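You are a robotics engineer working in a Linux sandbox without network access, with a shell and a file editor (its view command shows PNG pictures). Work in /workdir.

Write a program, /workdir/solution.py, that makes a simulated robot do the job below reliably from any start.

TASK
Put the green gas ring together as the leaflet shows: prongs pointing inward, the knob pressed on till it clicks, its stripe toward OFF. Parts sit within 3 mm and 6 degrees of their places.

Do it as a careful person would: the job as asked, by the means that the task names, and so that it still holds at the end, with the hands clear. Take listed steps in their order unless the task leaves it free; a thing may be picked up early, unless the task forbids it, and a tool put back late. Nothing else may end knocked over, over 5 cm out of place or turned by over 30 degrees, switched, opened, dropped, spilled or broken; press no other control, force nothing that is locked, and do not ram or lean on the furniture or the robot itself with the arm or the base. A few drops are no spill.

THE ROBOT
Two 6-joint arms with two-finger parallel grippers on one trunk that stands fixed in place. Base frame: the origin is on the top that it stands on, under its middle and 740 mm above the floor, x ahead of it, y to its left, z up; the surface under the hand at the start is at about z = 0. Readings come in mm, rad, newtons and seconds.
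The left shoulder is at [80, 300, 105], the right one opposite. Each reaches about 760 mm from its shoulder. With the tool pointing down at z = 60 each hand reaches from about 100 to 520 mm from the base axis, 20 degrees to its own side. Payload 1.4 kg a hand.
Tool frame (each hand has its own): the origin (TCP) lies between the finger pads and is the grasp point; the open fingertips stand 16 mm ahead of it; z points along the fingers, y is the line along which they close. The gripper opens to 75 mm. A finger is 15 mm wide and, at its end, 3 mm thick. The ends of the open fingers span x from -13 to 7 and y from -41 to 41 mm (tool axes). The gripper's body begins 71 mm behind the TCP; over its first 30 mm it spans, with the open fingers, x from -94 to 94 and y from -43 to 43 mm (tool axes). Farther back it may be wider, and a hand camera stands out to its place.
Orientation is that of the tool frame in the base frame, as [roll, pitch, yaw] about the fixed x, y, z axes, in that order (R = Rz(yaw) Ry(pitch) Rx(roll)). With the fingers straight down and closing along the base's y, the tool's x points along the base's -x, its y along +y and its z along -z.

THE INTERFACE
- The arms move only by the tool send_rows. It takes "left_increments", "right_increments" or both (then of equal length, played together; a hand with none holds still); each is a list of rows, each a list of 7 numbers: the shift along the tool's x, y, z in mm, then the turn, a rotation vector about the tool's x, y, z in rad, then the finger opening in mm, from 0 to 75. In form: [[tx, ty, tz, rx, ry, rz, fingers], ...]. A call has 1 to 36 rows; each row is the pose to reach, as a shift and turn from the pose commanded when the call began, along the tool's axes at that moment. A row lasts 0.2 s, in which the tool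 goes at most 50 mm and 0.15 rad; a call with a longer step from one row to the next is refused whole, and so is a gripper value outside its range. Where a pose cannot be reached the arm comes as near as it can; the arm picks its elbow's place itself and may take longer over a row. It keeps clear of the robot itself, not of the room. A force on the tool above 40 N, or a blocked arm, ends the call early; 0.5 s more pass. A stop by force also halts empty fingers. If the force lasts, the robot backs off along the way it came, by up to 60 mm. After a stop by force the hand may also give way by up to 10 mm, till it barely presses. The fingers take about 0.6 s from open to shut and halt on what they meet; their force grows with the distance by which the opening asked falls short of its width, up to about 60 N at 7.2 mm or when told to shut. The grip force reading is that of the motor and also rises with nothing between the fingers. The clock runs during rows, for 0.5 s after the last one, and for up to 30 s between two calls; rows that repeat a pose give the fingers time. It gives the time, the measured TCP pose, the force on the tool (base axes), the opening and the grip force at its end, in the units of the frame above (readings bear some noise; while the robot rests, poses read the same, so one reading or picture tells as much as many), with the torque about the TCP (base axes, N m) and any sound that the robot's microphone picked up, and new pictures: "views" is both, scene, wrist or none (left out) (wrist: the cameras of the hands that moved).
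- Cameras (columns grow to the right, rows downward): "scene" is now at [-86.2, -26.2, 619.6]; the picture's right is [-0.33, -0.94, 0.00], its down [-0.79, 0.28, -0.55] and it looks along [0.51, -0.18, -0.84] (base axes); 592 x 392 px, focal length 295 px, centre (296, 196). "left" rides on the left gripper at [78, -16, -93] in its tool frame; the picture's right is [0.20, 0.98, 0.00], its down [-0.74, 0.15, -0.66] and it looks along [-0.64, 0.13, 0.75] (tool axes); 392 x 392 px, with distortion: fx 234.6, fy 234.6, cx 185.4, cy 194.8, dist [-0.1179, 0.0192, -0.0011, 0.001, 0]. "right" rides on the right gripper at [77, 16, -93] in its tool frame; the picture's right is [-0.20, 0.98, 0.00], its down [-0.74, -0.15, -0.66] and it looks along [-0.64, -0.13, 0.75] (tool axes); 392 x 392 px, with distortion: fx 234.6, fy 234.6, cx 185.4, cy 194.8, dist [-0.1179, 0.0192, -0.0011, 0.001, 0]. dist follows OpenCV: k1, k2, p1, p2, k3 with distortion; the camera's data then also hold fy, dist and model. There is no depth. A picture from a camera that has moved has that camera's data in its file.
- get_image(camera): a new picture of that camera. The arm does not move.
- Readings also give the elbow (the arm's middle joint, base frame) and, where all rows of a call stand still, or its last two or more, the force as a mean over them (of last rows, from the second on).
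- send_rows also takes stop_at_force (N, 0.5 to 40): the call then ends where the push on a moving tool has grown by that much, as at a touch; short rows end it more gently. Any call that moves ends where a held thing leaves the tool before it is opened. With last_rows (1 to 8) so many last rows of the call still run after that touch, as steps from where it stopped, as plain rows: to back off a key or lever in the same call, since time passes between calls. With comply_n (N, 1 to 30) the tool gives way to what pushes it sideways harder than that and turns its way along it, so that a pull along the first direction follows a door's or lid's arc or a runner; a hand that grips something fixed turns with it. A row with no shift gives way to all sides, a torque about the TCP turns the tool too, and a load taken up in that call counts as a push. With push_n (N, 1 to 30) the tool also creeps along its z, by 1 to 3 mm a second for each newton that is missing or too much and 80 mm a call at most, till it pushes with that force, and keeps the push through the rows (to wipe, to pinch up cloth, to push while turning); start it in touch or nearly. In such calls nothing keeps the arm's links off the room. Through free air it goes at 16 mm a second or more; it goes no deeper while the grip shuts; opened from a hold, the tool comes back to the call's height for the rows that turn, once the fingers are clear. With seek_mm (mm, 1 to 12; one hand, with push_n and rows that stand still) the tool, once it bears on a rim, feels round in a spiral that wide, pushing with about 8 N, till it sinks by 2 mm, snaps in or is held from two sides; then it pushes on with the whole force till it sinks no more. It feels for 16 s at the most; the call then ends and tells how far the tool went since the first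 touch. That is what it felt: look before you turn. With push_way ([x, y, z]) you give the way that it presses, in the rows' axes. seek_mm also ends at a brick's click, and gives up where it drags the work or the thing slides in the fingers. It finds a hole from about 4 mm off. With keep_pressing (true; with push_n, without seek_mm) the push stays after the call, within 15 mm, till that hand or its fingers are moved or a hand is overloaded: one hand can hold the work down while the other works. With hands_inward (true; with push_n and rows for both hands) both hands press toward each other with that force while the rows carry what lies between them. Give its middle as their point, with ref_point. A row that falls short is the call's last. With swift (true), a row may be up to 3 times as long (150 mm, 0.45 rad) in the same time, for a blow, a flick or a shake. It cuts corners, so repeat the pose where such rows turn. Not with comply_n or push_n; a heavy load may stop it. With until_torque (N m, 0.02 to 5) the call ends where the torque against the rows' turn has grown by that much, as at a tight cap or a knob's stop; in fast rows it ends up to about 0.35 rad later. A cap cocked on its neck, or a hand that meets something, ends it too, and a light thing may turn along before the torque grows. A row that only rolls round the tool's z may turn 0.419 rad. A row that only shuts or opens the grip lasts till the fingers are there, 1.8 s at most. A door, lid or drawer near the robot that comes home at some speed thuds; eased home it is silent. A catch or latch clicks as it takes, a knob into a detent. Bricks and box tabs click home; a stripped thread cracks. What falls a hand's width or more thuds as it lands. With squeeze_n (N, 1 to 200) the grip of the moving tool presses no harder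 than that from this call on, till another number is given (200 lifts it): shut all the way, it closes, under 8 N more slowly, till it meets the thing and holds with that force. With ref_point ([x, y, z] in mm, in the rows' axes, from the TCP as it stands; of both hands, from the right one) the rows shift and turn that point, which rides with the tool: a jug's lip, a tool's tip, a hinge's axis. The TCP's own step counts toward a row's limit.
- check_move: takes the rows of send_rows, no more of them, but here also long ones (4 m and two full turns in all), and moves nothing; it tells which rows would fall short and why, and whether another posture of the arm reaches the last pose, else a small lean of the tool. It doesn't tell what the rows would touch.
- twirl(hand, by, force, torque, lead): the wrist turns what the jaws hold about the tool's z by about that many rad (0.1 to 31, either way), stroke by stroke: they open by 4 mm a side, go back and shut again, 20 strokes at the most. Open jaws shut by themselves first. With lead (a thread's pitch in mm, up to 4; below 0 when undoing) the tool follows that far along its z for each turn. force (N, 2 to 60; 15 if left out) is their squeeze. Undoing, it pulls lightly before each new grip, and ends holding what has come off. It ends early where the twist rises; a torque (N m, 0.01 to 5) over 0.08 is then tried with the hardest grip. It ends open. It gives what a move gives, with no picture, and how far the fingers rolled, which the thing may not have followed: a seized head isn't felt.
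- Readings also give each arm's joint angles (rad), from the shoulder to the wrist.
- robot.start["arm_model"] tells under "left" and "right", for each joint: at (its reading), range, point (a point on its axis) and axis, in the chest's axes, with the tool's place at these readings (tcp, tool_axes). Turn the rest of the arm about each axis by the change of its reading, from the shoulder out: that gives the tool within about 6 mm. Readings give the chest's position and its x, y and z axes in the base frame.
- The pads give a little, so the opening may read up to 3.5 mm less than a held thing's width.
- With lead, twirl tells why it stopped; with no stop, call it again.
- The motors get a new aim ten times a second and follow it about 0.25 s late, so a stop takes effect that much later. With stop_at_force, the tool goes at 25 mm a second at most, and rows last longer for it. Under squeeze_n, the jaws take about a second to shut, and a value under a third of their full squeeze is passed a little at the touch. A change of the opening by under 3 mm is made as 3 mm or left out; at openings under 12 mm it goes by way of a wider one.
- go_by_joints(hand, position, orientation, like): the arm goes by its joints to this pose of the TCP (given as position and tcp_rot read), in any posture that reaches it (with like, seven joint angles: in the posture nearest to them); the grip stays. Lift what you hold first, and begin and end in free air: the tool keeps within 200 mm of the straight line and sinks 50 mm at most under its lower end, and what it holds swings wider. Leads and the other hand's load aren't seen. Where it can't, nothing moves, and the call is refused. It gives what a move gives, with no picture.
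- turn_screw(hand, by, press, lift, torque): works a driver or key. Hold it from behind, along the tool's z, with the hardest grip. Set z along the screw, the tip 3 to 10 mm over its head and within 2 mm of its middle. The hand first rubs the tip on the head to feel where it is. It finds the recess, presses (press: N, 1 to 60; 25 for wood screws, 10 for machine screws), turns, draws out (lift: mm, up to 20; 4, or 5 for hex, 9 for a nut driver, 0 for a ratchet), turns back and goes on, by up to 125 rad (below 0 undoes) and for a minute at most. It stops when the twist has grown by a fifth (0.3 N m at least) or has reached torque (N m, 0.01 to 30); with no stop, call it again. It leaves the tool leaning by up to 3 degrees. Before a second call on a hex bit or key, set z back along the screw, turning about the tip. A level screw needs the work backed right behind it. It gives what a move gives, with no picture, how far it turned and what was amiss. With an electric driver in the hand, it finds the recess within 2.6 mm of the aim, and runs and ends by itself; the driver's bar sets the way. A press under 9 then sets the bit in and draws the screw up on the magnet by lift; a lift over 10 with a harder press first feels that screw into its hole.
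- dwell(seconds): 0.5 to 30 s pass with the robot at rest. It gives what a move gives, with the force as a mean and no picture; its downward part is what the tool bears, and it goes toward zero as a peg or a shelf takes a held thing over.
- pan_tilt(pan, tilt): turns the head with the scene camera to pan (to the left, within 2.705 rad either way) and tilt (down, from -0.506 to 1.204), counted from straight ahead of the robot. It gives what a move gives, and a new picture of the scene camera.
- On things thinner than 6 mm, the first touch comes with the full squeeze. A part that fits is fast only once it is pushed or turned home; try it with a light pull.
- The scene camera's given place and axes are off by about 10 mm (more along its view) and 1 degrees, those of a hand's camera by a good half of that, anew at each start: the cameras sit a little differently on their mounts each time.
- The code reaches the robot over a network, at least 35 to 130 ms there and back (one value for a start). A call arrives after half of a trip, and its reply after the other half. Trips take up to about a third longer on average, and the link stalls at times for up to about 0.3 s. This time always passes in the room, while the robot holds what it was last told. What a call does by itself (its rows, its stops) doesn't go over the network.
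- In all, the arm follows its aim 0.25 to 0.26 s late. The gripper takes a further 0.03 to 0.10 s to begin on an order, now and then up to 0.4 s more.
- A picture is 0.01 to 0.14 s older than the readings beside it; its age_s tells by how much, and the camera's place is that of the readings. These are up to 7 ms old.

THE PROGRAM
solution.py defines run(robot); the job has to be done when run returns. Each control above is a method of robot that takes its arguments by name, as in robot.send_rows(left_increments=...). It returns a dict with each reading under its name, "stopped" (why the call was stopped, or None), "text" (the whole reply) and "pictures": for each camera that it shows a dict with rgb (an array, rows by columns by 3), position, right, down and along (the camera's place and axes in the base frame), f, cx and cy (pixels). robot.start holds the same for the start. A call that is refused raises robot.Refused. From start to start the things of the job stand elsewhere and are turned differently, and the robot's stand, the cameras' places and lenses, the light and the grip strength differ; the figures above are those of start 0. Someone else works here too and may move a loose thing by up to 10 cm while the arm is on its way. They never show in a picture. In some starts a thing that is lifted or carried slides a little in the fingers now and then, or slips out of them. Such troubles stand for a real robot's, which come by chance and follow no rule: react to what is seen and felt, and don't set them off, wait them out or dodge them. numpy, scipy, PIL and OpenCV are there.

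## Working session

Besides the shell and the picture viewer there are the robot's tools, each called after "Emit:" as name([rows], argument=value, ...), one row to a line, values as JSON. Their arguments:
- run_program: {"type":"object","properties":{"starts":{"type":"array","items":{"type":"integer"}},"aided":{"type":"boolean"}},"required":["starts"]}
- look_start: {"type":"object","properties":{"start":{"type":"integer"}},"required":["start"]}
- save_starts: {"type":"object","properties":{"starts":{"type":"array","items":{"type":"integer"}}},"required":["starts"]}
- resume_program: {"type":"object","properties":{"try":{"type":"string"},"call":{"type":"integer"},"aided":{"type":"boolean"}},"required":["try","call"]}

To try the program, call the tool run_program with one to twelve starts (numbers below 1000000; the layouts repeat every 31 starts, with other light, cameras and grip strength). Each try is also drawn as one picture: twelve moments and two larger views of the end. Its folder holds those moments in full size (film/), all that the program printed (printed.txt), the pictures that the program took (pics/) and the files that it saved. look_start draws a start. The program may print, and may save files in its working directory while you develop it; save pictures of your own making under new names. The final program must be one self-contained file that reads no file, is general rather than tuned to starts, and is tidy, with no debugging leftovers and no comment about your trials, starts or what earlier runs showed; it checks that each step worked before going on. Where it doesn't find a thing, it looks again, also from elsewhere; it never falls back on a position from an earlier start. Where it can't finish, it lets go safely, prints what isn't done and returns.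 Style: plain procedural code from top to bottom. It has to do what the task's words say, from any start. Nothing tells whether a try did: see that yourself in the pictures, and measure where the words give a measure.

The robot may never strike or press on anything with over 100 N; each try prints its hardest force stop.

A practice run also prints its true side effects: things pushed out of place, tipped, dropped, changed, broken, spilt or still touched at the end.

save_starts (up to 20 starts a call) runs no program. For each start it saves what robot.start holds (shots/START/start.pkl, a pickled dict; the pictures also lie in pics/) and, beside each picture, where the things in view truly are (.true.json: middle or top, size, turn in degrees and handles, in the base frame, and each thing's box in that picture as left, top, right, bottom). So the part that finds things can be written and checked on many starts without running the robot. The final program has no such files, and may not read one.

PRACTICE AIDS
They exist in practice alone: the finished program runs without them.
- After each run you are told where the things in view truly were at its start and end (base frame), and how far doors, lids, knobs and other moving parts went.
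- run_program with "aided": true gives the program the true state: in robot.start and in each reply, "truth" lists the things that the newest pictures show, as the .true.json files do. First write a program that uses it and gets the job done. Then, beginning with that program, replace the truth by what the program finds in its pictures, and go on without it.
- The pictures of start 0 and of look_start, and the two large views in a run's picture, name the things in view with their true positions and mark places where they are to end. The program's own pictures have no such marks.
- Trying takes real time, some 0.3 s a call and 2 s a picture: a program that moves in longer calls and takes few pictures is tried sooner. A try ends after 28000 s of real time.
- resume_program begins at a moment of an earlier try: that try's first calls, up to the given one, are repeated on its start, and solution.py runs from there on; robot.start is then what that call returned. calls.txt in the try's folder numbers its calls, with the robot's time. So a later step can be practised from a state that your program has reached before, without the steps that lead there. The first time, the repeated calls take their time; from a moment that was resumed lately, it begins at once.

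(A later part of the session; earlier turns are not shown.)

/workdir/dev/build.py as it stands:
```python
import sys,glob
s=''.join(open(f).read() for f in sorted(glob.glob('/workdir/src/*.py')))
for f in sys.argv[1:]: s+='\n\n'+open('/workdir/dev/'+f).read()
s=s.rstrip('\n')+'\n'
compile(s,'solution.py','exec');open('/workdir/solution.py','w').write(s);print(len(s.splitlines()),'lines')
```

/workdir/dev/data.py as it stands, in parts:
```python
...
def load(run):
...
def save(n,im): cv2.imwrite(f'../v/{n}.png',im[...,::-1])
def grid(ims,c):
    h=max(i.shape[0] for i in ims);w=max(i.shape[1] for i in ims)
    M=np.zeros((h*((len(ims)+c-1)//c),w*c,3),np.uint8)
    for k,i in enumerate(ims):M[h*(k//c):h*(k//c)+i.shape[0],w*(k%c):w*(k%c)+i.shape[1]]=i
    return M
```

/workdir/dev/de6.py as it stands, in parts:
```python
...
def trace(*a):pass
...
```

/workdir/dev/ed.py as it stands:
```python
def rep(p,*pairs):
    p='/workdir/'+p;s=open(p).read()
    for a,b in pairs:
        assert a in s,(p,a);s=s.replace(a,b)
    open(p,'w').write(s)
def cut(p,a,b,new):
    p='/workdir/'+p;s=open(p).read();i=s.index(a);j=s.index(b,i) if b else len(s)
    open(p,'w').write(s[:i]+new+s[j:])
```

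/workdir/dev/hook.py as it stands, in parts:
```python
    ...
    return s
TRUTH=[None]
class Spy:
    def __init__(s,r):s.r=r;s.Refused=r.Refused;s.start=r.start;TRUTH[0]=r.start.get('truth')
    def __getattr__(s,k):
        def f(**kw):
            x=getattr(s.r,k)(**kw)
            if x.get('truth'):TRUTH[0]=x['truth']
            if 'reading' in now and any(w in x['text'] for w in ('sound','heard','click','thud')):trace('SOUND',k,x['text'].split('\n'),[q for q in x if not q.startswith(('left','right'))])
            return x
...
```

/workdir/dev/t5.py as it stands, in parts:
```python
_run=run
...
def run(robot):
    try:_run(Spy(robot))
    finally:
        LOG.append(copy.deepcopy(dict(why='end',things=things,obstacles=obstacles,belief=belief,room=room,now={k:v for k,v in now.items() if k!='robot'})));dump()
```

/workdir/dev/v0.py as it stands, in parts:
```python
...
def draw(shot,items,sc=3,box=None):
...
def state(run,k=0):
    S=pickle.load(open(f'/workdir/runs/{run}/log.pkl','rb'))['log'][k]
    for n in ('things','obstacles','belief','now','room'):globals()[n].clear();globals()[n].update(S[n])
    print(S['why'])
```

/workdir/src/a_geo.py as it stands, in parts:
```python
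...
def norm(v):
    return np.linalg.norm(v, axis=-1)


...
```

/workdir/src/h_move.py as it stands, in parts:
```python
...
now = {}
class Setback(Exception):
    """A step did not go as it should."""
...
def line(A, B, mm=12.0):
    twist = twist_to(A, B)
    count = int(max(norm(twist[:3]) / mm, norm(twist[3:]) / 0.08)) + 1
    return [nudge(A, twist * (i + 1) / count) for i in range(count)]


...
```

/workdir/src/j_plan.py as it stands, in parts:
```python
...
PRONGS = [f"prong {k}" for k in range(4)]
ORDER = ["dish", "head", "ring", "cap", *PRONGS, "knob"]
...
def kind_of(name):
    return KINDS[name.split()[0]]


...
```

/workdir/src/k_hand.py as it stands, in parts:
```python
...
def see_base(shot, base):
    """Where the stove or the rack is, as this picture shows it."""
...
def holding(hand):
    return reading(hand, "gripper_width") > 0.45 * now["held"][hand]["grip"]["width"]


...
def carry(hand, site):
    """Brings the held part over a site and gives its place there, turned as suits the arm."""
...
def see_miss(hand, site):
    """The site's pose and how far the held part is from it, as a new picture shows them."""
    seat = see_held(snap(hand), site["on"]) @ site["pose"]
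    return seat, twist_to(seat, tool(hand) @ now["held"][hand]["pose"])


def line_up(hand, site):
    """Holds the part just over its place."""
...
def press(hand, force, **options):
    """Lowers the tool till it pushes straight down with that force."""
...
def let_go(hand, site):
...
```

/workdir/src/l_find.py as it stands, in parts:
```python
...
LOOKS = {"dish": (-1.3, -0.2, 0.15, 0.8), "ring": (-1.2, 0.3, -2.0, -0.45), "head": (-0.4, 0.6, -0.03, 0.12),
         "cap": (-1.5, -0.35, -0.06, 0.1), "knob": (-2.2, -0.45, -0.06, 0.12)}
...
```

View /workdir/v/a.png

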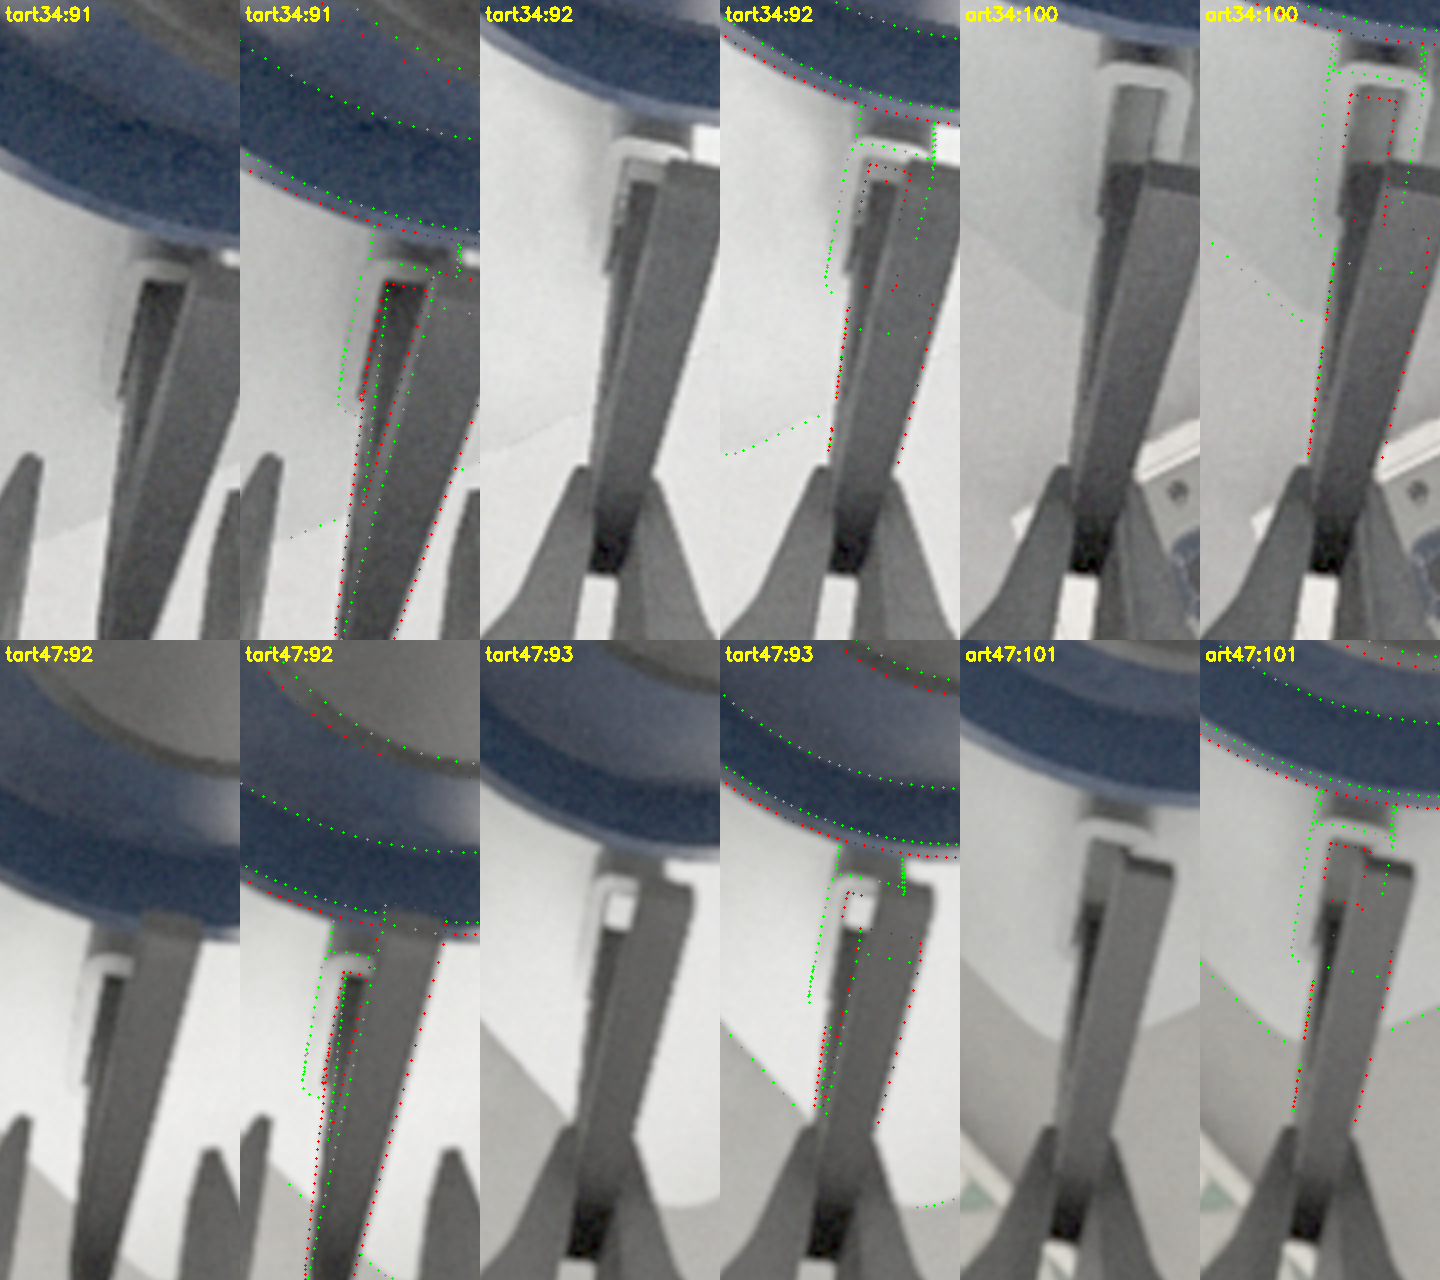

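```bash
cd /workdir/runs; ls | tr '\n' ' '; echo; python3 - <<'E'
import glob,re,numpy as np
for d in sorted(glob.glob('/workdir/runs/0[12]*')):
    try:L=open(d+'/trace.txt').read().split('\n')
    except:continue
    cur=None;seq=[]
    def flush():
        if len(seq)>1:
            a=np.array([s[1] for s in seq]);dd=np.linalg.norm(np.diff(a,axis=0),axis=1)
            if dd.max()>2.5:print(d[-12:],cur,' '.join(f'{s[0]}{s[1]}t{s[2]}' for i,s in enumerate(seq) if i==0 or dd[i-1]>2.0)[:260])
    for l in L:
        w=l.split()
        if len(w)>3 and w[2]=='LEG':flush();seq=[];cur=' '.join(w[3:9])
        if len(w)>3 and w[2]=='true':
            v=re.findall(r'\[(.*?)\]',l);seq.append((w[1],[round(float(x)) for x in v[1].split()],l.split(']')[-1].split()[0]))
    flush()
E
grep -h SLID 0{17,18,19,20,21}*/trace.txt | cut -c1-100 | head -50
```

```text
002_start1 004_start4 005_start35 006_start12 006_start21 006_start22 006_start4 007_start12 007_start21 008_start21 009_start21 010_start10 010_start13 011_start13 012_start13 013_start13 014_start13 015_start13 016_start13 016_start19 017_start13 017_start19 018_start0 018_start13 018_start17 018_start18 018_start26 018_start3 019_start0 019_start1 019_start16 019_start17 019_start26 019_start7 020_start0 020_start1 020_start16 020_start17 020_start26 020_start7 021_start17 021_start18 021_start26 021_start3 022_start32 022_start34 022_start47 022_start48 022_start49 022_start57 
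/016_start13 dish left 6.67 8 3 goal #14[11, -6, 3]t3 #15[3, -4, -1]t0 #16[2, -5, -3]t1 #18[1, -4, -2]t0
/016_start13 head left 6.32 8 54 goal #22[10, -4, -1]t1 #23[3, -5, -1]t1
/016_start13 ring left 6.87 0 54 goal #33[13, -4, -1]t1 #34[5, -5, -1]t0
/016_start13 cap left 6.15 8 57 goal #43[0, 5, -3]t1 #44[2, -5, 1]t1
/016_start19 dish left 6.70 8 3 goal #11[-3, 1, 2]t3 #12[-3, 4, 4]t3 #13[-4, 0, -2]t0
/016_start19 head left 7.67 16 54 goal #20[-2, -2, -2]t1 #21[-3, 0, 1]t0 #26[-3, 1, 0]t0
/016_start19 ring left 6.21 8 54 goal #44[1, -3, -3]t2 #45[-4, 1, 0]t0
/016_start19 cap left 6.22 8 57 goal #52[-3, 2, 1]t1 #53[-3, -1, 2]t1
/016_start19 prong 3 left 11.91 -10 62 #60[-3, 1, -1]t1 #61[-5, 2, 0]t6 #62[-4, -1, 0]t0 #73[-5, 0, 0]t1 #81[-7, 2, 0]t4 #82[-4, -1, 0]t1 #83[-6, 1, 0]t4 #86[-7, 2, 1]t8 #87[-5, 0, 0]t1 #92[-8, 1, 0]t3 #93[-6, 0, 0]t4 #94[-6, 2, 1]t5 #95[-4, -1, 1]t1 #96[-6, 0, 0]t3 #103[-5, -1, 1]t3 #109[-9, 1, 2]
/017_start13 dish left 6.67 8 3 goal #14[9, -7, 1]t3 #15[2, -4, -1]t1
/017_start13 head left 6.32 8 54 goal #22[8, -3, 0]t1 #23[3, -4, -1]t1
/017_start13 ring left 6.89 0 54 goal #31[12, -4, -2]t0 #32[3, -5, 0]t1
/017_start13 cap left 6.16 8 57 goal #40[1, 6, -3]t1 #41[1, -5, 2]t1
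/017_start19 dish left 6.72 8 3 goal #12[-2, 0, 0]t3 #13[-5, -1, -2]t1
/017_start19 head left 7.71 16 54 goal #20[0, -2, -1]t1 #21[-3, 0, 1]t0
/017_start19 ring left 6.21 8 54 goal #29[1, -3, -2]t2 #30[-3, 1, 2]t0 #31[-4, -1, 1]t0
/017_start19 cap left 6.22 8 57 goal #37[-3, 2, 2]t1 #38[-3, -1, 2]t1
/017_start19 prong 2 left 11.62 8 62 #53[-4, 2, 0]t1 #54[-1, 1, 2]t5
/017_start19 prong 1 left 7.00 8 6 #82[-4, 1, 0]t1 #83[-3, -2, 1]t6
/017_start19 knob left 7.45 0 10.60 goal #100[-2, 3, 0]t1 #101[-4, -1, 0]t0
s/018_start0 dish right 6.85 8 3 goal #15[1, -5, 2]t2 #16[-10, -2, 0]t0 #17[-9, -1, -2]t0
s/018_start0 head right 6.75 8 54 goal #23[-3, -1, -1]t1 #24[-8, 0, 0]t1 #25[-7, -2, 0]t0
s/018_start0 ring right 6.34 8 54 goal #31[-4, -2, 1]t1 #32[-7, -1, 0]t1
s/018_start0 cap right 6.46 8 57 goal #39[-6, 6, -1]t1 #40[-8, 0, 2]t0
s/018_start0 prong 1 right 7.05 0 6 #77[-7, 1, 0]t1 #78[-6, -2, 0]t6
s/018_start0 prong 2 right 6.49 8 6 #85[-9, 2, 1]t1 #86[-7, 0, 0]t1
/018_start13 dish left 6.67 8 3 goal #19[8, -5, 2]t3 #20[2, -2, -2]t1
/018_start13 head left 6.33 8 54 goal #27[8, -3, 0]t1 #28[3, -2, 0]t1
/018_start13 ring left 6.31 8 54 goal #38[14, -6, 0]t1 #39[3, -3, 0]t1
/018_start13 cap left 6.21 8 57 goal #47[2, 8, -2]t2 #48[1, -3, 2]t1
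/018_start13 prong 3 right 6.88 16 6 #55[-2, -6, 0]t1 #56[2, -1, -1]t0 #57[0, -2, -3]t1
/018_start13 prong 3 left 6.89 16 6 #66[0, -1, 0]t0 #67[-1, -5, 2]t0
/018_start13 prong 0 left 7.67 0 6 #77[-2, -2, -3]t0 #78[2, -5, 0]t4
/018_start13 prong 2 right 6.41 16 6 #94[-2, -5, 0]t1 #95[2, -2, -1]t1 #99[1, -4, -1]t2
/018_start13 knob right 6.92 16 10.60 goal #104[-5, -2, -2]t1 #105[0, -1, -3]t1
/018_start18 dish left 6.93 8 3 goal #11[0, 1, 2]t2 #12[0, 6, 0]t1
/018_start18 head left 6.24 8 54 goal #21[1, 0, -3]t2 #22[-1, 5, -1]t1
s/018_start3 dish left 6.67 8 3 goal #14[2, 2, 2]t4 #15[6, 3, -1]t1
375 #46 SLID prong 3 [-0.58 -2.87  0.59 -2.77  0.61 -0.19]
142 #16 SLID dish [-1.45 -0.15  0.8   0.24  0.   -0.79]
297 #32 SLID ring [-0.55 -0.02  0.26 -0.1   1.08 -0.04]
873 #95 SLID knob [ 0.34  0.3  -0.39  0.03  0.32 -2.06]
347 #42 SLID ring [-1.75  1.61  2.29  1.18  1.46 -0.01]
303 #37 SLID dish [-1.03 -1.13  0.89 -0.29  0.56 -0.41]
639 #79 SLID prong 1 [ 0.34 -1.76  1.22 -0.94 -0.03 -0.31]
839 #104 SLID knob [ 1.85  0.05 -3.27  0.61  1.62  1.78]
169 #21 SLID dish [ 0.7  -0.13 -7.78  0.39 -0.42  0.74]
362 #41 SLID ring [ 0.23 -2.78  1.69 -3.94 -0.52 -0.03]
641 #74 SLID prong 2 [ 0.08 -0.18  0.21 -0.69  0.06 -0.26]
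650 #75 SLID prong 2 [-0.13 -0.6   0.17 -0.81  0.11 -0.27]
666 #76 SLID prong 2 [ 0.61  3.01  0.14  2.51  0.38 -1.28]
354 #45 SLID dish [-0.93 -0.36  0.84 -0.65  0.09 -0.19]
531 #61 SLID ring [ 0.    0.08 -0.34  1.33 -1.6   0.05]
541 #63 SLID ring [ 0.05  0.21  0.78  0.32 -0.86 -0.11]
557 #64 SLID ring [-0.36 -0.62  0.91 -0.83  1.27  0.04]
589 #68 SLID ring [ 0.5   0.46  0.59  1.91 -2.48 -0.06]
634 #74 SLID cap [-0.1  -0.05 -0.02 -0.22  0.27 -0.02]
861 #94 SLID prong 1 [ 0.72  5.43  0.73  3.61 -0.65 -0.18]
```

```bash
cd /workdir/runs; grep SLID 0{16,17,18,21,22}*/trace.txt | grep -v prong | sed 's/.trace.txt//' | python3 -c "
import sys,re
for l in sys.stdin:
    v=[float(x) for x in re.findall(r'\[(.*?)\]',l)[0].split()]
    if max(map(abs,v))>2.0:print(l.strip()[:100])"; for s in 32 34 47 48 49 57; do echo $s; grep -E " (placed|after) " 022_start$s/trace.txt | awk '{n=substr($2,2)+0; if(n<=125)print}' | cut -d' ' -f2- | sed -E 's/ +/ /g' | cut -c1-75 | paste - - | head -12; done
```

```text
016_start19:83 #13 SLID dish [-2.81 -2.91  4.7   3.14  1.96  0.41]
018_start0:873 #95 SLID knob [ 0.34  0.3  -0.39  0.03  0.32 -2.06]
018_start13:347 #42 SLID ring [-1.75  1.61  2.29  1.18  1.46 -0.01]
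021_start18:839 #104 SLID knob [ 1.85  0.05 -3.27  0.61  1.62  1.78]
021_start26:169 #21 SLID dish [ 0.7  -0.13 -7.78  0.39 -0.42  0.74]
021_start26:362 #41 SLID ring [ 0.23 -2.78  1.69 -3.94 -0.52 -0.03]
021_start3:589 #68 SLID ring [ 0.5   0.46  0.59  1.91 -2.48 -0.06]
022_start32:513 #80 SLID ring [ 0.27 -1.82  0.97 -3.46  0.25  0.  ]
022_start34:521 #62 SLID ring [ 0.77  0.69 -1.79  3.21 -3.05  0.07]
022_start47:261 #42 SLID dish [-1.86  0.26 -0.82  0.88  3.69  0.35]
022_start47:522 #78 SLID cap [-0.28 -1.41 -0.59  3.    0.25 -0.04]
022_start48:397 #53 SLID ring [-0.35  0.1   0.23 -0.86  2.33 -0.01]
022_start49:867 #120 SLID knob [ 0.12  3.04 -4.25 -7.05 -0.38  0.66]
022_start49:940 #129 SLID knob [ 0.17 -1.    2.93  9.43 -0.97  0.19]
022_start49:949 #130 SLID knob [-0.19  0.56 -2.9  -8.41  1.26  0.37]
022_start49:979 #134 SLID knob [ 0.1  -1.01  2.91  9.14 -1.13  0.01]
022_start49:988 #135 SLID knob [-0.12  0.47 -2.79 -8.26  1.31  0.19]
022_start49:1070 #144 SLID knob [ 0.12 -1.07  2.98  9.39 -1.39 -0.04]
022_start49:1074 #145 SLID knob [-0.15  0.61 -2.95 -8.39  1.35  0.09]
022_start57:411 #53 SLID ring [ 0.82  1.76 -1.43 -2.7   0.58 -0.02]
32
#60 after dish [-0.28 0.52 2.01 0.15 -0.16 0.2 ]	#61 placed dish 0.52 333 [-0.19 0.46 0.69 -0.65 0.34 -0. ] 
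#71 after head [-0.03 0.51 1.25 1.88 -0.43 -0.23]	#72 placed head 0.75 295 [-0.11 0.01 -0.06 0.05 0.25 -0. ] 
#80 after ring [ 0.15 -0.3 2.02 -0.82 -0.83 -0.44]	#81 placed ring 0.68 168 [-0.06 -0.75 0.52 -0.54 -0.23 -0. ] 
#89 after cap [-0.14 -1.7 -1.05 -0.92 0.59 -0. ]	#90 placed cap 0.57 252 [ 0.01 -0.6 -0.91 0.34 0.24 0. ] 
#99 after prong 0 [-0.33 0.28 0.13 0.8 0.08 -0.26]	#100 placed prong 0 0.29 159 [-0.01 0.17 -0.08 0.05 0.22 0.13] 
#110 after prong 0 [-0.1 -0.47 1.91 2.22 2.87 -0.27]	#111 placed prong 0 0.48 165 [ 0.09 0.81 -0.04 0.33 0.02 3.1 ] 
#122 after prong 1 [-0.82 -0.53 6.02 -1.13 0.41 0.73]	#123 placed prong 1 0.42 150 [ 0.07 -0.14 0.13 -0.05 -0.94 1.66] 
34
#33 after dish [ 1.63 0.21 3.57 0.28 -2.13 0.05]	#34 placed dish 0.52 283 [ 1.76 0.51 1.42 -1.46 1.29 -0. ] 
#42 after head [-0.33 0.33 0.16 0.28 -0.5 0.03]	#43 placed head 0.81 302 [-0.54 -0.14 0.2 -0.13 0.54 0. ] 
#55 after ring [ 0.95 -3.13 4.31 -7.61 5.39 -0.55]	#62 after ring [ 0.31 -1.71 1.14 0.75 1.36 -0.33]
#63 placed ring 0.74 155 [-0.06 -0.51 0.48 -1.95 -0.45 -0. ] 	#76 after cap [ 0.59 -0.79 -1.32 -0.2 -0.58 -0.27]
#77 placed cap 0.55 285 [ 0.65 -0.76 -1.34 -0.32 0.2 0. ] 	#86 after prong 0 [ 1.13 0.15 5.15 0.76 -1.96 -0.51]
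#87 placed prong 0 0.33 163 [ 0.28 -1.83 -0.1 -0.27 0.24 -8.97] 	#100 after prong 0 [-0.19 -0.17 28.31 -0.35 1.91 -0.08]
#108 after prong 0 [-2.07 -0.38 28.81 -0.71 2.25 -1.01]	#116 after prong 0 [-2.1 -0.31 28.79 -0.53 1.82 -0.67]
#124 after prong 0 [ 0.1 -0.89 28.68 -0.54 3.13 0.36]	
47
#46 after dish [-0.74 -0. 4.83 0.11 0.1 0.49]	#47 placed dish 0.48 322 [ 0.98 1.09 0.49 -1. 0.78 -0. ] 
#57 after head [ 0.16 0.1 1.5 0.45 0.09 -0.18]	#58 placed head 0.79 288 [ 0.3 0.01 0.49 0.41 -0.08 -0. ] 
#67 after ring [ 0.35 0.32 0.7 -0.23 -0.29 0.11]	#68 placed ring 0.77 121 [ 0.07 0.51 -0.2 1.91 -0.08 -0. ] 
#78 after cap [-1.01 -3.75 -0.63 -1.55 0.72 -0.07]	#79 placed cap 0.54 226 [-0.28 -0.92 -0.86 0.48 0.51 -0. ] 
#87 after prong 3 [ 0.96 0.32 -0.8 0.43 -0.78 0.26]	#88 placed prong 3 0.29 159 [-0.03 0.59 -0.03 -0.12 -0.26 2.51] 
#101 after prong 3 [ 1.22 -0.6 29.68 0.09 1.36 1.31]	#109 after prong 3 [ 4.84 0.44 30.06 0.6 -0.34 -0.44]
#117 after prong 3 [ 1.91 -1.56 29.84 0.36 0.68 -0.41]	#125 after prong 3 [-6.86 1.91 15.05 1.25 3.51 0.17]
48
#34 after dish [0.11 1.17 2.85 1.31 0.22 0.06]	#35 placed dish 0.50 325 [ 2.99 2.19 -0.96 -0.2 0.74 0. ] 
#44 after head [ 0.35 -0.08 0.35 1.26 -0.69 0.17]	#45 placed head 0.73 297 [ 0.19 -0.24 0.24 -0.2 -0.64 -0. ] 
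#53 after ring [ 0.37 -0.15 0.74 -0.65 0.26 -0.39]	#54 placed ring 0.74 170 [-0.15 -0.51 0.55 -0.39 -0.48 0. ] 
#63 after cap [ 0.63 -0.6 -0.74 -0.98 -0.67 0.31]	#64 placed cap 0.49 275 [ 0.45 -0.47 -0.95 -0.09 0.21 -0. ] 
#73 after prong 0 [ 1.49 -0.11 0.37 -0.43 -0.64 -0.64]	#74 placed prong 0 0.30 118 [ 0.35 0.17 -0.12 0.45 0.15 -1.03] 
#83 after prong 0 [-1.28 -1.27 -0.12 -0.14 2. -0.17]	#84 placed prong 0 0.55 167 [-0.58 1.07 -1.24 0.78 -0.02 0.12] 
#93 after prong 1 [ 0.36 -0.4 -1.09 -0.54 -0.36 -0.41]	#94 placed prong 1 0.43 149 [ 0.2 0.05 -0.31 -0.05 -0.12 0.08] 
#102 after prong 1 [ 0.16 0.53 -0.48 1.24 0.67 -0.4 ]	#103 placed prong 1 0.49 157 [-1.97 -0.86 1.31 -0.34 -6.27 -7.31] 
#116 after prong 2 [ 9.95 -1.36 22.11 -0.66 -5.93 -5.5 ]	#124 after prong 2 [ 6.5 -0.4 22.06 0.89 -4.5 -0.39]
49
#28 after dish [ 1.16 -1.14 0.52 -1.64 -0.95 -0.94]	#29 placed dish 0.43 336 [ 0.11 -0.1 0.69 -0.48 1.04 -0. ] 
#38 after head [ 0.24 0.85 1.06 1.31 -0.04 -0.12]	#39 placed head 0.74 291 [ 0.3 -0. 0.41 0.27 -0.13 -0. ] 
#47 after ring [ 0.13 -0.38 0.94 -0.66 0.18 0.25]	#48 placed ring 0.70 166 [ 0.17 -0.05 0.21 -0.26 -0.31 -0. ] 
#57 after cap [ 0.22 -0.37 -0.05 -0.33 -0.81 -0.12]	#58 placed cap 0.47 266 [ 0.12 -0.26 -0.24 0.21 -0.26 0. ] 
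#67 after prong 3 [-0.61 0.07 -1.76 0.24 -0.38 0.63]	#68 placed prong 3 0.33 115 [ 0.09 0.1 -0.04 -0.06 -0.04 0.76] 
#77 after prong 3 [-0.4 -1.29 -1.58 -0.33 0.06 0.29]	#78 placed prong 3 0.48 162 [ 0.08 -0.22 -0.02 -0.19 0.14 -0.46] 
#86 after prong 2 [-0.32 0.09 -1.15 0.1 -0.25 0.73]	#87 placed prong 2 0.29 105 [-0.31 -0.58 -0.38 0.59 -1.1 -3.83] 
#95 after prong 2 [-0.36 -0.44 0.32 -0.95 0.75 0.49]	#96 placed prong 2 0.57 166 [-0.49 -0.31 -0.11 -0.17 0.23 0.29] 
#104 after prong 1 [-0.69 -0.11 -0.68 0.24 1.02 1.08]	#105 placed prong 1 0.27 108 [-0.38 -0.61 -0.34 0.44 -1.37 -3.02] 
#113 after prong 0 [-0.11 -1.08 0.4 0.1 -0.48 -0.11]	#114 placed prong 0 0.29 162 [-0. 0.39 -0.54 0.33 -0.42 1.6 ] 
#125 after knob [-0.39 0.25 4.9 0.67 -0.89 -0.81]	
57
#33 after dish [ 0.59 -0.31 3.98 -0.87 -1.57 -0.54]	#34 placed dish 0.47 302 [ 0.61 -0.12 1.78 -0.19 0.21 -0. ] 
#43 after head [-0.22 -0.02 1.71 0.63 -0.39 -0.06]	#44 placed head 0.73 282 [-0.14 -0.16 0.25 -0.11 -0.36 -0. ] 
#53 after ring [ 1.25 2.3 0.74 0.39 0.09 -0.58]	#54 placed ring 0.71 159 [-0.24 -0.78 0.38 -0.22 0.37 -0. ] 
#63 after cap [ 0.8 -1.27 -0.56 -1.58 -0.84 -0.45]	#64 placed cap 0.68 244 [ 0.32 -0.51 -0.72 -0.26 0.2 -0. ] 
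#73 after prong 0 [ 0.39 -0.24 0.71 -0.53 0.13 -0.35]	#74 placed prong 0 0.41 159 [ 0.26 -0.12 0.25 -0.06 -0. -0.29] 
#83 after prong 0 [-0.31 -0.28 -0.88 -0.58 0.37 0.15]	#84 placed prong 0 0.72 158 [-0.74 0.13 -0.21 0.14 0.79 0.22] 
#93 after prong 1 [ 0.9 -0.18 -0.2 -0.71 -0.3 -0.69]	#94 placed prong 1 0.41 112 [ 0.3 -1.01 0.12 0.02 0.18 -5.19] 
#102 after prong 1 [-0.91 -0.35 -1.39 -0.41 0.63 -0.69]	#103 placed prong 1 0.49 153 [ 0.21 -1.27 -1.37 -0.28 -1.5 -6.22] 
#111 after prong 2 [ 0.42 -0.23 0.54 -0.17 -0.03 -0.49]	#112 placed prong 2 0.51 113 [ 0.24 -0.07 0.01 0.04 0.11 -0.28] 
#121 after prong 3 [ 1.35 0.08 0.08 -0.06 -1.5 0.83]	#122 placed prong 3 0.59 112 [ 0.71 -0.29 -0.06 -0.27 0.26 0.06] 
```

```bash
cd /workdir/runs; head -5 022_start32/calls.txt | cut -c1-300; grep -n "seek_mm" 022_start32/calls.txt | head -8 | cut -c1-250; grep -h " press " 022_start32/trace.txt | cut -c1-20,70-300 | head -14
```

```text
1 0.8 s go_by_joints
2 0.9 s check_move
3 3.9 s send_rows
4 4.6 s go_by_joints
5 4.7 s check_move
325 #59 press left j -1.222] | the left tool went since the first touch: [-0.4, -0.4, -14.9] | stopped in row 3 (left hand): it sank and bears again, or is held from two sides; the commanded pose is now the measured one
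436 #70 press left j -1.222] | the left tool went since the first touch: [-0.3, 0.1, 0.5]
512 #79 press left j -1.92] | the left tool went since the first touch: [-0.2, 0.1, -0.5]
593 #88 press left j -1.92] | the left tool went since the first touch: [0.0, 0.2, -0.3]
679 #98 press left j -3.84] | the left tool went since the first touch: [-0.2, -0.2, -0.1]
789 #109 press left  -2.094] | the left tool went since the first touch: [-3.2, 0.4, -0.1]
902 #121 press left , -0.349] | the left tool went since the first touch: [-0.3, -0.2, -0.1]
1062 #135 press left5, -3.84] | the left tool went since the first touch: [-0.1, -0.1, 0.0]
1198 #143 press left5, -3.84] | the left tool went since the first touch: [-0.2, 0.0, -0.1]
1333 #151 press left5, -3.84] | the left tool went since the first touch: [-0.1, 0.0, -0.1]
1468 #159 press left5, -3.84] | the left tool went since the first touch: [-0.2, -0.2, -0.1]
1605 #167 press left9, -0.873] | the left tool went since the first touch: [-0.2, -0.3, 0.0]
1740 #175 press left5, -3.84] | the left tool went since the first touch: [-0.4, -0.2, -0.2]
1874 #183 press left5, -3.84] | the left tool went since the first touch: [0.0, -0.1, -0.2]
```

```bash
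cd /workdir/dev; export OMP_NUM_THREADS=1; cat > zw.py <<'E'
from v0 import *
import sys
# strip view: python3 zw.py u0 v0 u1 v1 sc RUN id ... ; with the believed held pose
u0,v0_,u1,v1,sc=map(int,sys.argv[1:6]);ims=[];C={}
for a in sys.argv[6:]:
    if not a.isdigit():
        L=pickle.load(open(glob.glob(f'/workdir/runs/{a}')[0]+'/log.pkl','rb'))['shots'];continue
    x=L[int(a)];s=dict(x['shot']);s['rgb']=(255*(s['rgb']/255)**.55).astype(np.uint8)
    b=(u0,v0_,u1,v1) if s['hand']=='left' else (371-u1,v0_,371-u0,v1)
    im=draw(s,[],sc,b)
    for v in range(v0_//10*10+10,v1,10):cv2.line(im,(0,(v-v0_)*sc),(6 if v%50 else 14,(v-v0_)*sc),(255,0,0))
    cv2.putText(im,a,(5,20),0,.6,(255,255,0),2);ims.append(im)
save('a',grid(ims,min(len(ims),1600//((u1-u0)*sc))))
E
python3 zw.py 150 30 205 200 3 022_start32 115 116 117 118 119 120 121 122 123 127 128 129 130 131 135 136 137 144
```

```text
(no output)
```

View /workdir/v/a.png

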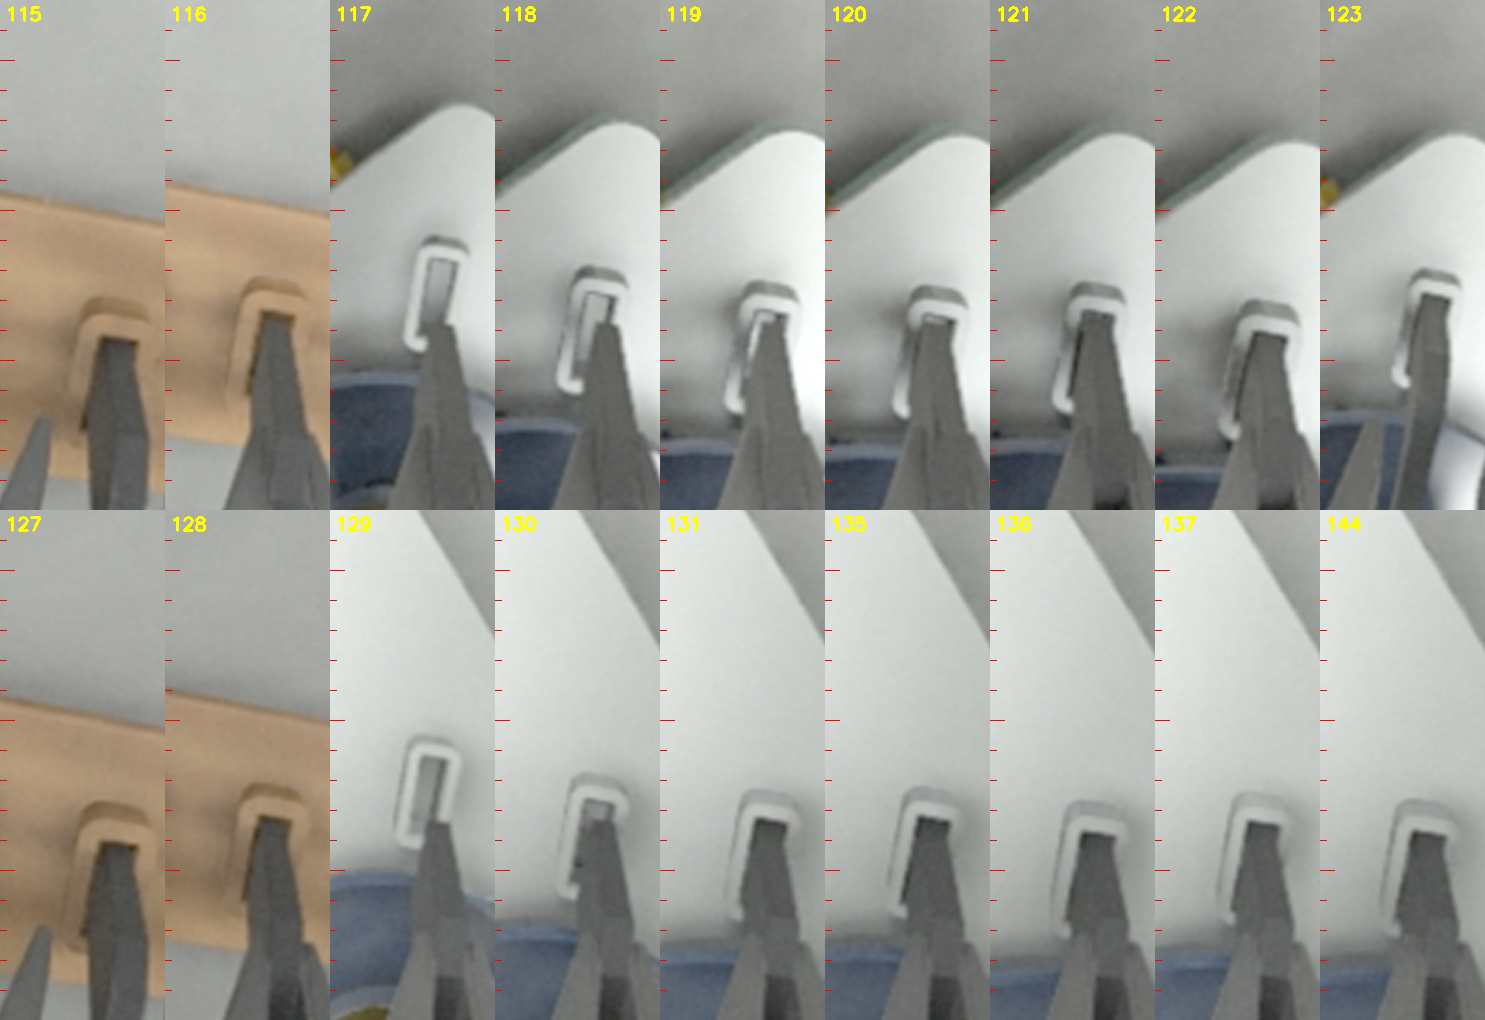

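```bash
cd /workdir/dev
python3 - <<'E'
from ed import *
rep('dev/hook.py',("            x=getattr(s.r,k)(**kw)\n","            if time.time()-T0>CAP or now.get('setbacks',0)>=MAXSET:raise Abort()\n            x=getattr(s.r,k)(**kw)\n"),
("TRUTH=[None]\n","TRUTH=[None];T0=time.time();CAP=1700;MAXSET=6\nclass Abort(Exception):pass\n"),
("    try:_run(Spy(robot))\n","    global T0\n    T0=time.time()\n    try:_run(Spy(robot))\n    except Abort:print('aborted',round(time.time()-T0))\n"),
("    finally:\n","    finally:\n        trace('real',round(time.time()-T0),'cpu',round(time.process_time()))\n"))
E
cat t5.py; cat > t6.py <<'E'
CAP=780;MAXSET=2
ORDER[:]=PRONGS
_begin=begin
def begin(robot):
    _begin(robot);now['lost']-={'leaflet',*LOOKS}
def see_held(shot, base=None):
    hand=shot['hand'];held=now['held'][hand]
    if not holding(hand):raise Setback('left')
    return see_base(shot,base) if base else np.eye(4)
def put(hand, site):
    held = now["held"][hand];name = held["name"]
    site, entry = carry(hand, site), kind_of(name)["entry"]
    line_up(hand, site)
    press(hand,6)
    _, miss = see_miss(hand, site)
    trace("after", name, miss)
    if miss[2]>12.5:
        press(hand,6,seek_mm=3);_, miss = see_miss(hand, site);trace("after", name, miss)
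    if miss[2]>12.5:raise Abort()
    let_go(hand, site)
E
python3 build.py hook.py t6.py
```

```text
_run=run
_survey=survey
def survey():
    S=_survey()
    for s in S[:6]:s['n']=len(SHOTS);SHOTS.append(dict(shot=dict(s),fits=[],t=now['reading']['time_s']))
    return S
_find=find
def find(name):
    trace('FIND',name);_find(name);trace('FOUND',name,where(name)[:2,3].round(),round(yaw_of(where(name))/DEG))
_find_stove=find_stove
def find_stove():
    trace('FIND stove');_find_stove();trace('FOUND stove',' '.join('%s %.0f,%.0f'%(n[:2],*where(n)[:2,3]) for n in things if not things[n]['on']))
def run(robot):
    try:_run(Spy(robot))
    finally:
        LOG.append(copy.deepcopy(dict(why='end',things=things,obstacles=obstacles,belief=belief,room=room,now={k:v for k,v in now.items() if k!='robot'})));dump()
1821 lines
Traceback (most recent call last):
  File "<stdin>", line 2, in <module>
  File "/workdir/dev/ed.py", line 4, in rep
    assert a in s,(p,a);s=s.replace(a,b)
           ^^^^^^
AssertionError: ('/workdir/dev/hook.py', '    try:_run(Spy(robot))\n')
```

Emit:
run_program(starts=[32,34,47,48], aided=true)

```text
start 32: the program ran to its end; ended at 538 s after 264 calls; force stops 0; side effects: none; picture: runs/023_start32/film.png
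truly, at the start (base frame, mm): gas ring body middle [327.0, 528.0, 37.0], turned -89.0 degrees; enamel drip dish middle [315.0, 819.0, 10.0], turned -108.0 degrees; burner head middle [77.0, 610.0, 16.0], turned 156.0 degrees; brass flame ring middle [101.0, 763.0, 7.0], turned -13.0 degrees; burner cap middle [241.0, 231.0, 8.0], turned -26.0 degrees; iron pot prong middle [379.0, 329.0, 44.0], turned -166.0 degrees; iron pot prong middle [388.0, 290.0, 44.0], turned -166.0 degrees; iron pot prong middle [398.0, 251.0, 44.0], turned -166.0 degrees; iron pot prong middle [407.0, 212.0, 44.0], turned -166.0 degrees; gas ring knob middle [231.0, 343.0, 14.0], turned -137.0 degrees; support rack middle [373.0, 265.0, 12.0], turned -76.0 degrees; long side board middle [335.0, -352.0, 40.0], turned -180.0 degrees; long side board middle [335.0, -394.0, 40.0], turned -180.0 degrees; long board rack middle [335.0, -373.0, 10.0], turned -90.0 degrees; press bar middle [380.0, -185.0, 7.0], turned -90.0 degrees; leaflet middle [569.0, -185.0, 133.0], turned -90.0 degrees
truly, at the end (base frame, mm): gas ring body middle [327.0, 528.0, 37.0], turned -89.0 degrees; enamel drip dish middle [315.0, 819.0, 10.0], turned -108.0 degrees; burner head middle [77.0, 610.0, 16.0], turned 156.0 degrees; brass flame ring middle [101.0, 763.0, 7.0], turned -13.0 degrees; burner cap middle [241.0, 231.0, 8.0], turned -26.0 degrees; iron pot prong middle [287.0, 480.0, 90.0], turned -134.0 degrees; iron pot prong middle [286.0, 575.0, 90.0], turned 136.0 degrees; iron pot prong middle [383.0, 577.0, 90.0], turned 46.0 degrees; iron pot prong middle [384.0, 481.0, 90.0], turned -44.0 degrees; long side board middle [335.0, -394.0, 40.0], turned -180.0 degrees; long side board middle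 [335.0, -352.0, 40.0], turned -180.0 degrees; long board rack middle [335.0, -373.0, 10.0], turned -90.0 degrees; tofu press base middle [255.0, -185.0, 67.0], turned -90.0 degrees; support rack middle [371.0, 265.0, 12.0], turned -75.0 degrees; press bar middle [380.0, -185.0, 7.0], turned -90.0 degrees; rubber buffer middle [197.0, 45.0, 8.0], turned 90.0 degrees
The gas ring is put together.

start 34: the program ran to its end; ended at 735 s after 358 calls; force stops 0; side effects: none; picture: runs/023_start34/film.png
truly, at the start (base frame, mm): gas ring body middle [331.0, 110.0, 37.0], turned -96.0 degrees; enamel drip dish middle [413.0, 429.0, 10.0], turned -134.0 degrees; burner head middle [243.0, 321.0, 16.0], turned 0.0 degrees; brass flame ring middle [160.0, 298.0, 7.0], turned -14.0 degrees; burner cap middle [163.0, -98.0, 8.0], turned -157.0 degrees; iron pot prong middle [309.0, -92.0, 44.0], turned -155.0 degrees; iron pot prong middle [325.0, -128.0, 44.0], turned -155.0 degrees; iron pot prong middle [342.0, -165.0, 44.0], turned -155.0 degrees; iron pot prong middle [359.0, -201.0, 44.0], turned -155.0 degrees; gas ring knob middle [450.0, -138.0, 14.0], turned -106.0 degrees; wooden plunger middle [370.0, -385.0, 29.0], turned -90.0 degrees; drain plate middle [275.0, -385.0, 6.0], turned -90.0 degrees; support rack middle [316.0, -155.0, 12.0], turned -65.0 degrees; rubber buffer middle [197.0, -355.0, 8.0], turned 90.0 degrees; leaflet middle [605.0, 75.0, 133.0], turned -90.0 degrees; press bar middle [380.0, -585.0, 7.0], turned -90.0 degrees
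truly, at the end (base frame, mm): gas ring body middle [331.0, 110.0, 37.0], turned -96.0 degrees; enamel drip dish middle [413.0, 429.0, 10.0], turned -134.0 degrees; burner cap middle [163.0, -98.0, 8.0], turned -157.0 degrees; iron pot prong middle [382.0, 57.0, 90.0], turned -51.0 degrees; iron pot prong middle [392.0, 152.0, 90.0], turned 39.0 degrees; iron pot prong middle [296.0, 163.0, 90.0], turned 129.0 degrees; iron pot prong middle [286.0, 67.0, 90.0], turned -141.0 degrees; gas ring knob middle [450.0, -138.0, 14.0], turned -106.0 degrees; rubber buffer middle [197.0, -420.0, 8.0], turned 90.0 degrees; rubber buffer middle [197.0, -355.0, 8.0], turned 90.0 degrees; drain plate middle [275.0, -385.0, 6.0], turned -90.0 degrees; tofu press base middle [255.0, -585.0, 67.0], turned -90.0 degrees; wooden plunger middle [370.0, -385.0, 29.0], turned -90.0 degrees; support rack middle [311.0, -157.0, 12.0], turned -66.0 degrees; press bar middle [380.0, -585.0, 7.0], turned -90.0 degrees; tomato cup middle [175.0, 765.0, 21.0], turned -76.0 degrees
The gas ring is put together.

start 47: the program ran to its end; ended at 355 s after 206 calls; force stops 0; side effects: none; picture: runs/023_start47/film.png
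truly, at the start (base frame, mm): gas ring body middle [300.0, 387.0, 37.0], turned -89.0 degrees; enamel drip dish middle [325.0, 693.0, 10.0], turned 103.0 degrees; burner head middle [110.0, 582.0, 16.0], turned 89.0 degrees; brass flame ring middle [193.0, 548.0, 7.0], turned 85.0 degrees; burner cap middle [414.0, 28.0, 8.0], turned 79.0 degrees; iron pot prong middle [271.0, 205.0, 44.0], turned 158.0 degrees; iron pot prong middle [256.0, 168.0, 44.0], turned 158.0 degrees; iron pot prong middle [241.0, 131.0, 44.0], turned 158.0 degrees; iron pot prong middle [226.0, 94.0, 44.0], turned 158.0 degrees; gas ring knob middle [519.0, 211.0, 14.0], turned -7.0 degrees; press bar middle [380.0, -285.0, 7.0], turned -90.0 degrees; leaflet middle [569.0, -285.0, 133.0], turned -90.0 degrees; tofu press base middle [255.0, -285.0, 67.0], turned -90.0 degrees; long side board middle [335.0, -452.0, 40.0], turned -180.0 degrees; long board rack middle [335.0, -473.0, 10.0], turned -90.0 degrees; long side board middle [335.0, -494.0, 40.0], turned -180.0 degrees
truly, at the end (base frame, mm): gas ring body middle [300.0, 387.0, 37.0], turned -89.0 degrees; enamel drip dish middle [325.0, 693.0, 10.0], turned 103.0 degrees; burner head middle [110.0, 582.0, 16.0], turned 89.0 degrees; brass flame ring middle [193.0, 548.0, 7.0], turned 85.0 degrees; burner cap middle [414.0, 28.0, 8.0], turned 79.0 degrees; iron pot prong middle [261.0, 338.0, 90.0], turned -134.0 degrees; iron pot prong middle [259.0, 434.0, 90.0], turned 136.0 degrees; iron pot prong middle [357.0, 340.0, 90.0], turned -44.0 degrees; iron pot prong middle [355.0, 436.0, 90.0], turned 46.0 degrees; gas ring knob middle [519.0, 211.0, 14.0], turned -7.0 degrees; tofu press base middle [255.0, -285.0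, 67.0], turned -90.0 degrees; long side board middle [335.0, -452.0, 40.0], turned -180.0 degrees; long side board middle [335.0, -494.0, 40.0], turned -180.0 degrees; long board rack middle [335.0, -473.0, 10.0], turned -90.0 degrees; support rack middle [229.0, 158.0, 12.0], turned -112.0 degrees; press bar middle [380.0, -285.0, 7.0], turned -90.0 degrees
The gas ring is put together.

start 48: the program crashed; ended at 236 s after 114 calls; force stops 0; side effects: gr finger1 is still touched; picture: runs/023_start48/film.png
truly, at the start (base frame, mm): gas ring body middle [361.0, -138.0, 37.0], turned -42.0 degrees; enamel drip dish middle [138.0, 113.0, 10.0], turned -142.0 degrees; burner head middle [263.0, 40.0, 16.0], turned -61.0 degrees; brass flame ring middle [184.0, -27.0, 7.0], turned -124.0 degrees; burner cap middle [395.0, -484.0, 8.0], turned -123.0 degrees; iron pot prong middle [534.0, -208.0, 44.0], turned -116.0 degrees; iron pot prong middle [570.0, -225.0, 44.0], turned -116.0 degrees; iron pot prong middle [606.0, -243.0, 44.0], turned -116.0 degrees; iron pot prong middle [642.0, -261.0, 44.0], turned -116.0 degrees; gas ring knob middle [379.0, -379.0, 14.0], turned -64.0 degrees; support rack middle [579.0, -252.0, 12.0], turned -26.0 degrees; rubber buffer middle [602.0, -536.0, 8.0], turned 135.0 degrees; leaflet middle [548.0, 49.0, 133.0], turned -42.0 degrees; drain plate middle [679.0, -502.0, 6.0], turned -45.0 degrees; wooden plunger middle [746.0, -435.0, 29.0], turned -45.0 degrees
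truly, at the end (base frame, mm): gas ring body middle [361.0, -138.0, 37.0], turned -42.0 degrees; enamel drip dish middle [138.0, 113.0, 10.0], turned -142.0 degrees; burner head middle [263.0, 40.0, 16.0], turned -61.0 degrees; brass flame ring middle [184.0, -27.0, 7.0], turned -124.0 degrees; iron pot prong middle [534.0, -208.0, 44.0], turned -116.0 degrees; iron pot prong middle [435.0, -129.0, 100.0], turned 4.0 degrees; iron pot prong middle [606.0, -243.0, 44.0], turned -116.0 degrees; iron pot prong middle [642.0, -261.0, 44.0], turned -116.0 degrees; leaflet middle [548.0, 49.0, 133.0], turned -42.0 degrees; support rack middle [579.0, -252.0, 12.0], turned -26.0 degrees; leaflet middle [-103.0, 674.0, 133.0], turned -45.0 degrees; tomato cup middle [-205.0, 240.0, 21.0], turned -31.0 degrees; bean cup middle [-276.0, 304.0, 21.0], turned -39.0 degrees; wooden plunger middle [746.0, -435.0, 29.0], turned -45.0 degrees
Traceback (most recent call last):
  File "solution.py", line 1739, in run
    if step():
       ~~~~^^
  File "solution.py", line 1694, in step
    deliver(*now["held"])
    ~~~~~~~^^^^^^^^^^^^^^
  File "solution.py", line 1671, in deliver
    put(hand, held["sites"][held["tries"] % 5 in (4, 0)])
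    ~~~^^^^^^^^^^^^^^^^^^^^^^^^^^^^^^^^^^^^^^^^^^^^^^^^^^
  File "solution.py", line 1820, in put
    if miss[2]>12.5:raise Abort()
                          ^^^^^
NameError: name 'Abort' is not defined
```

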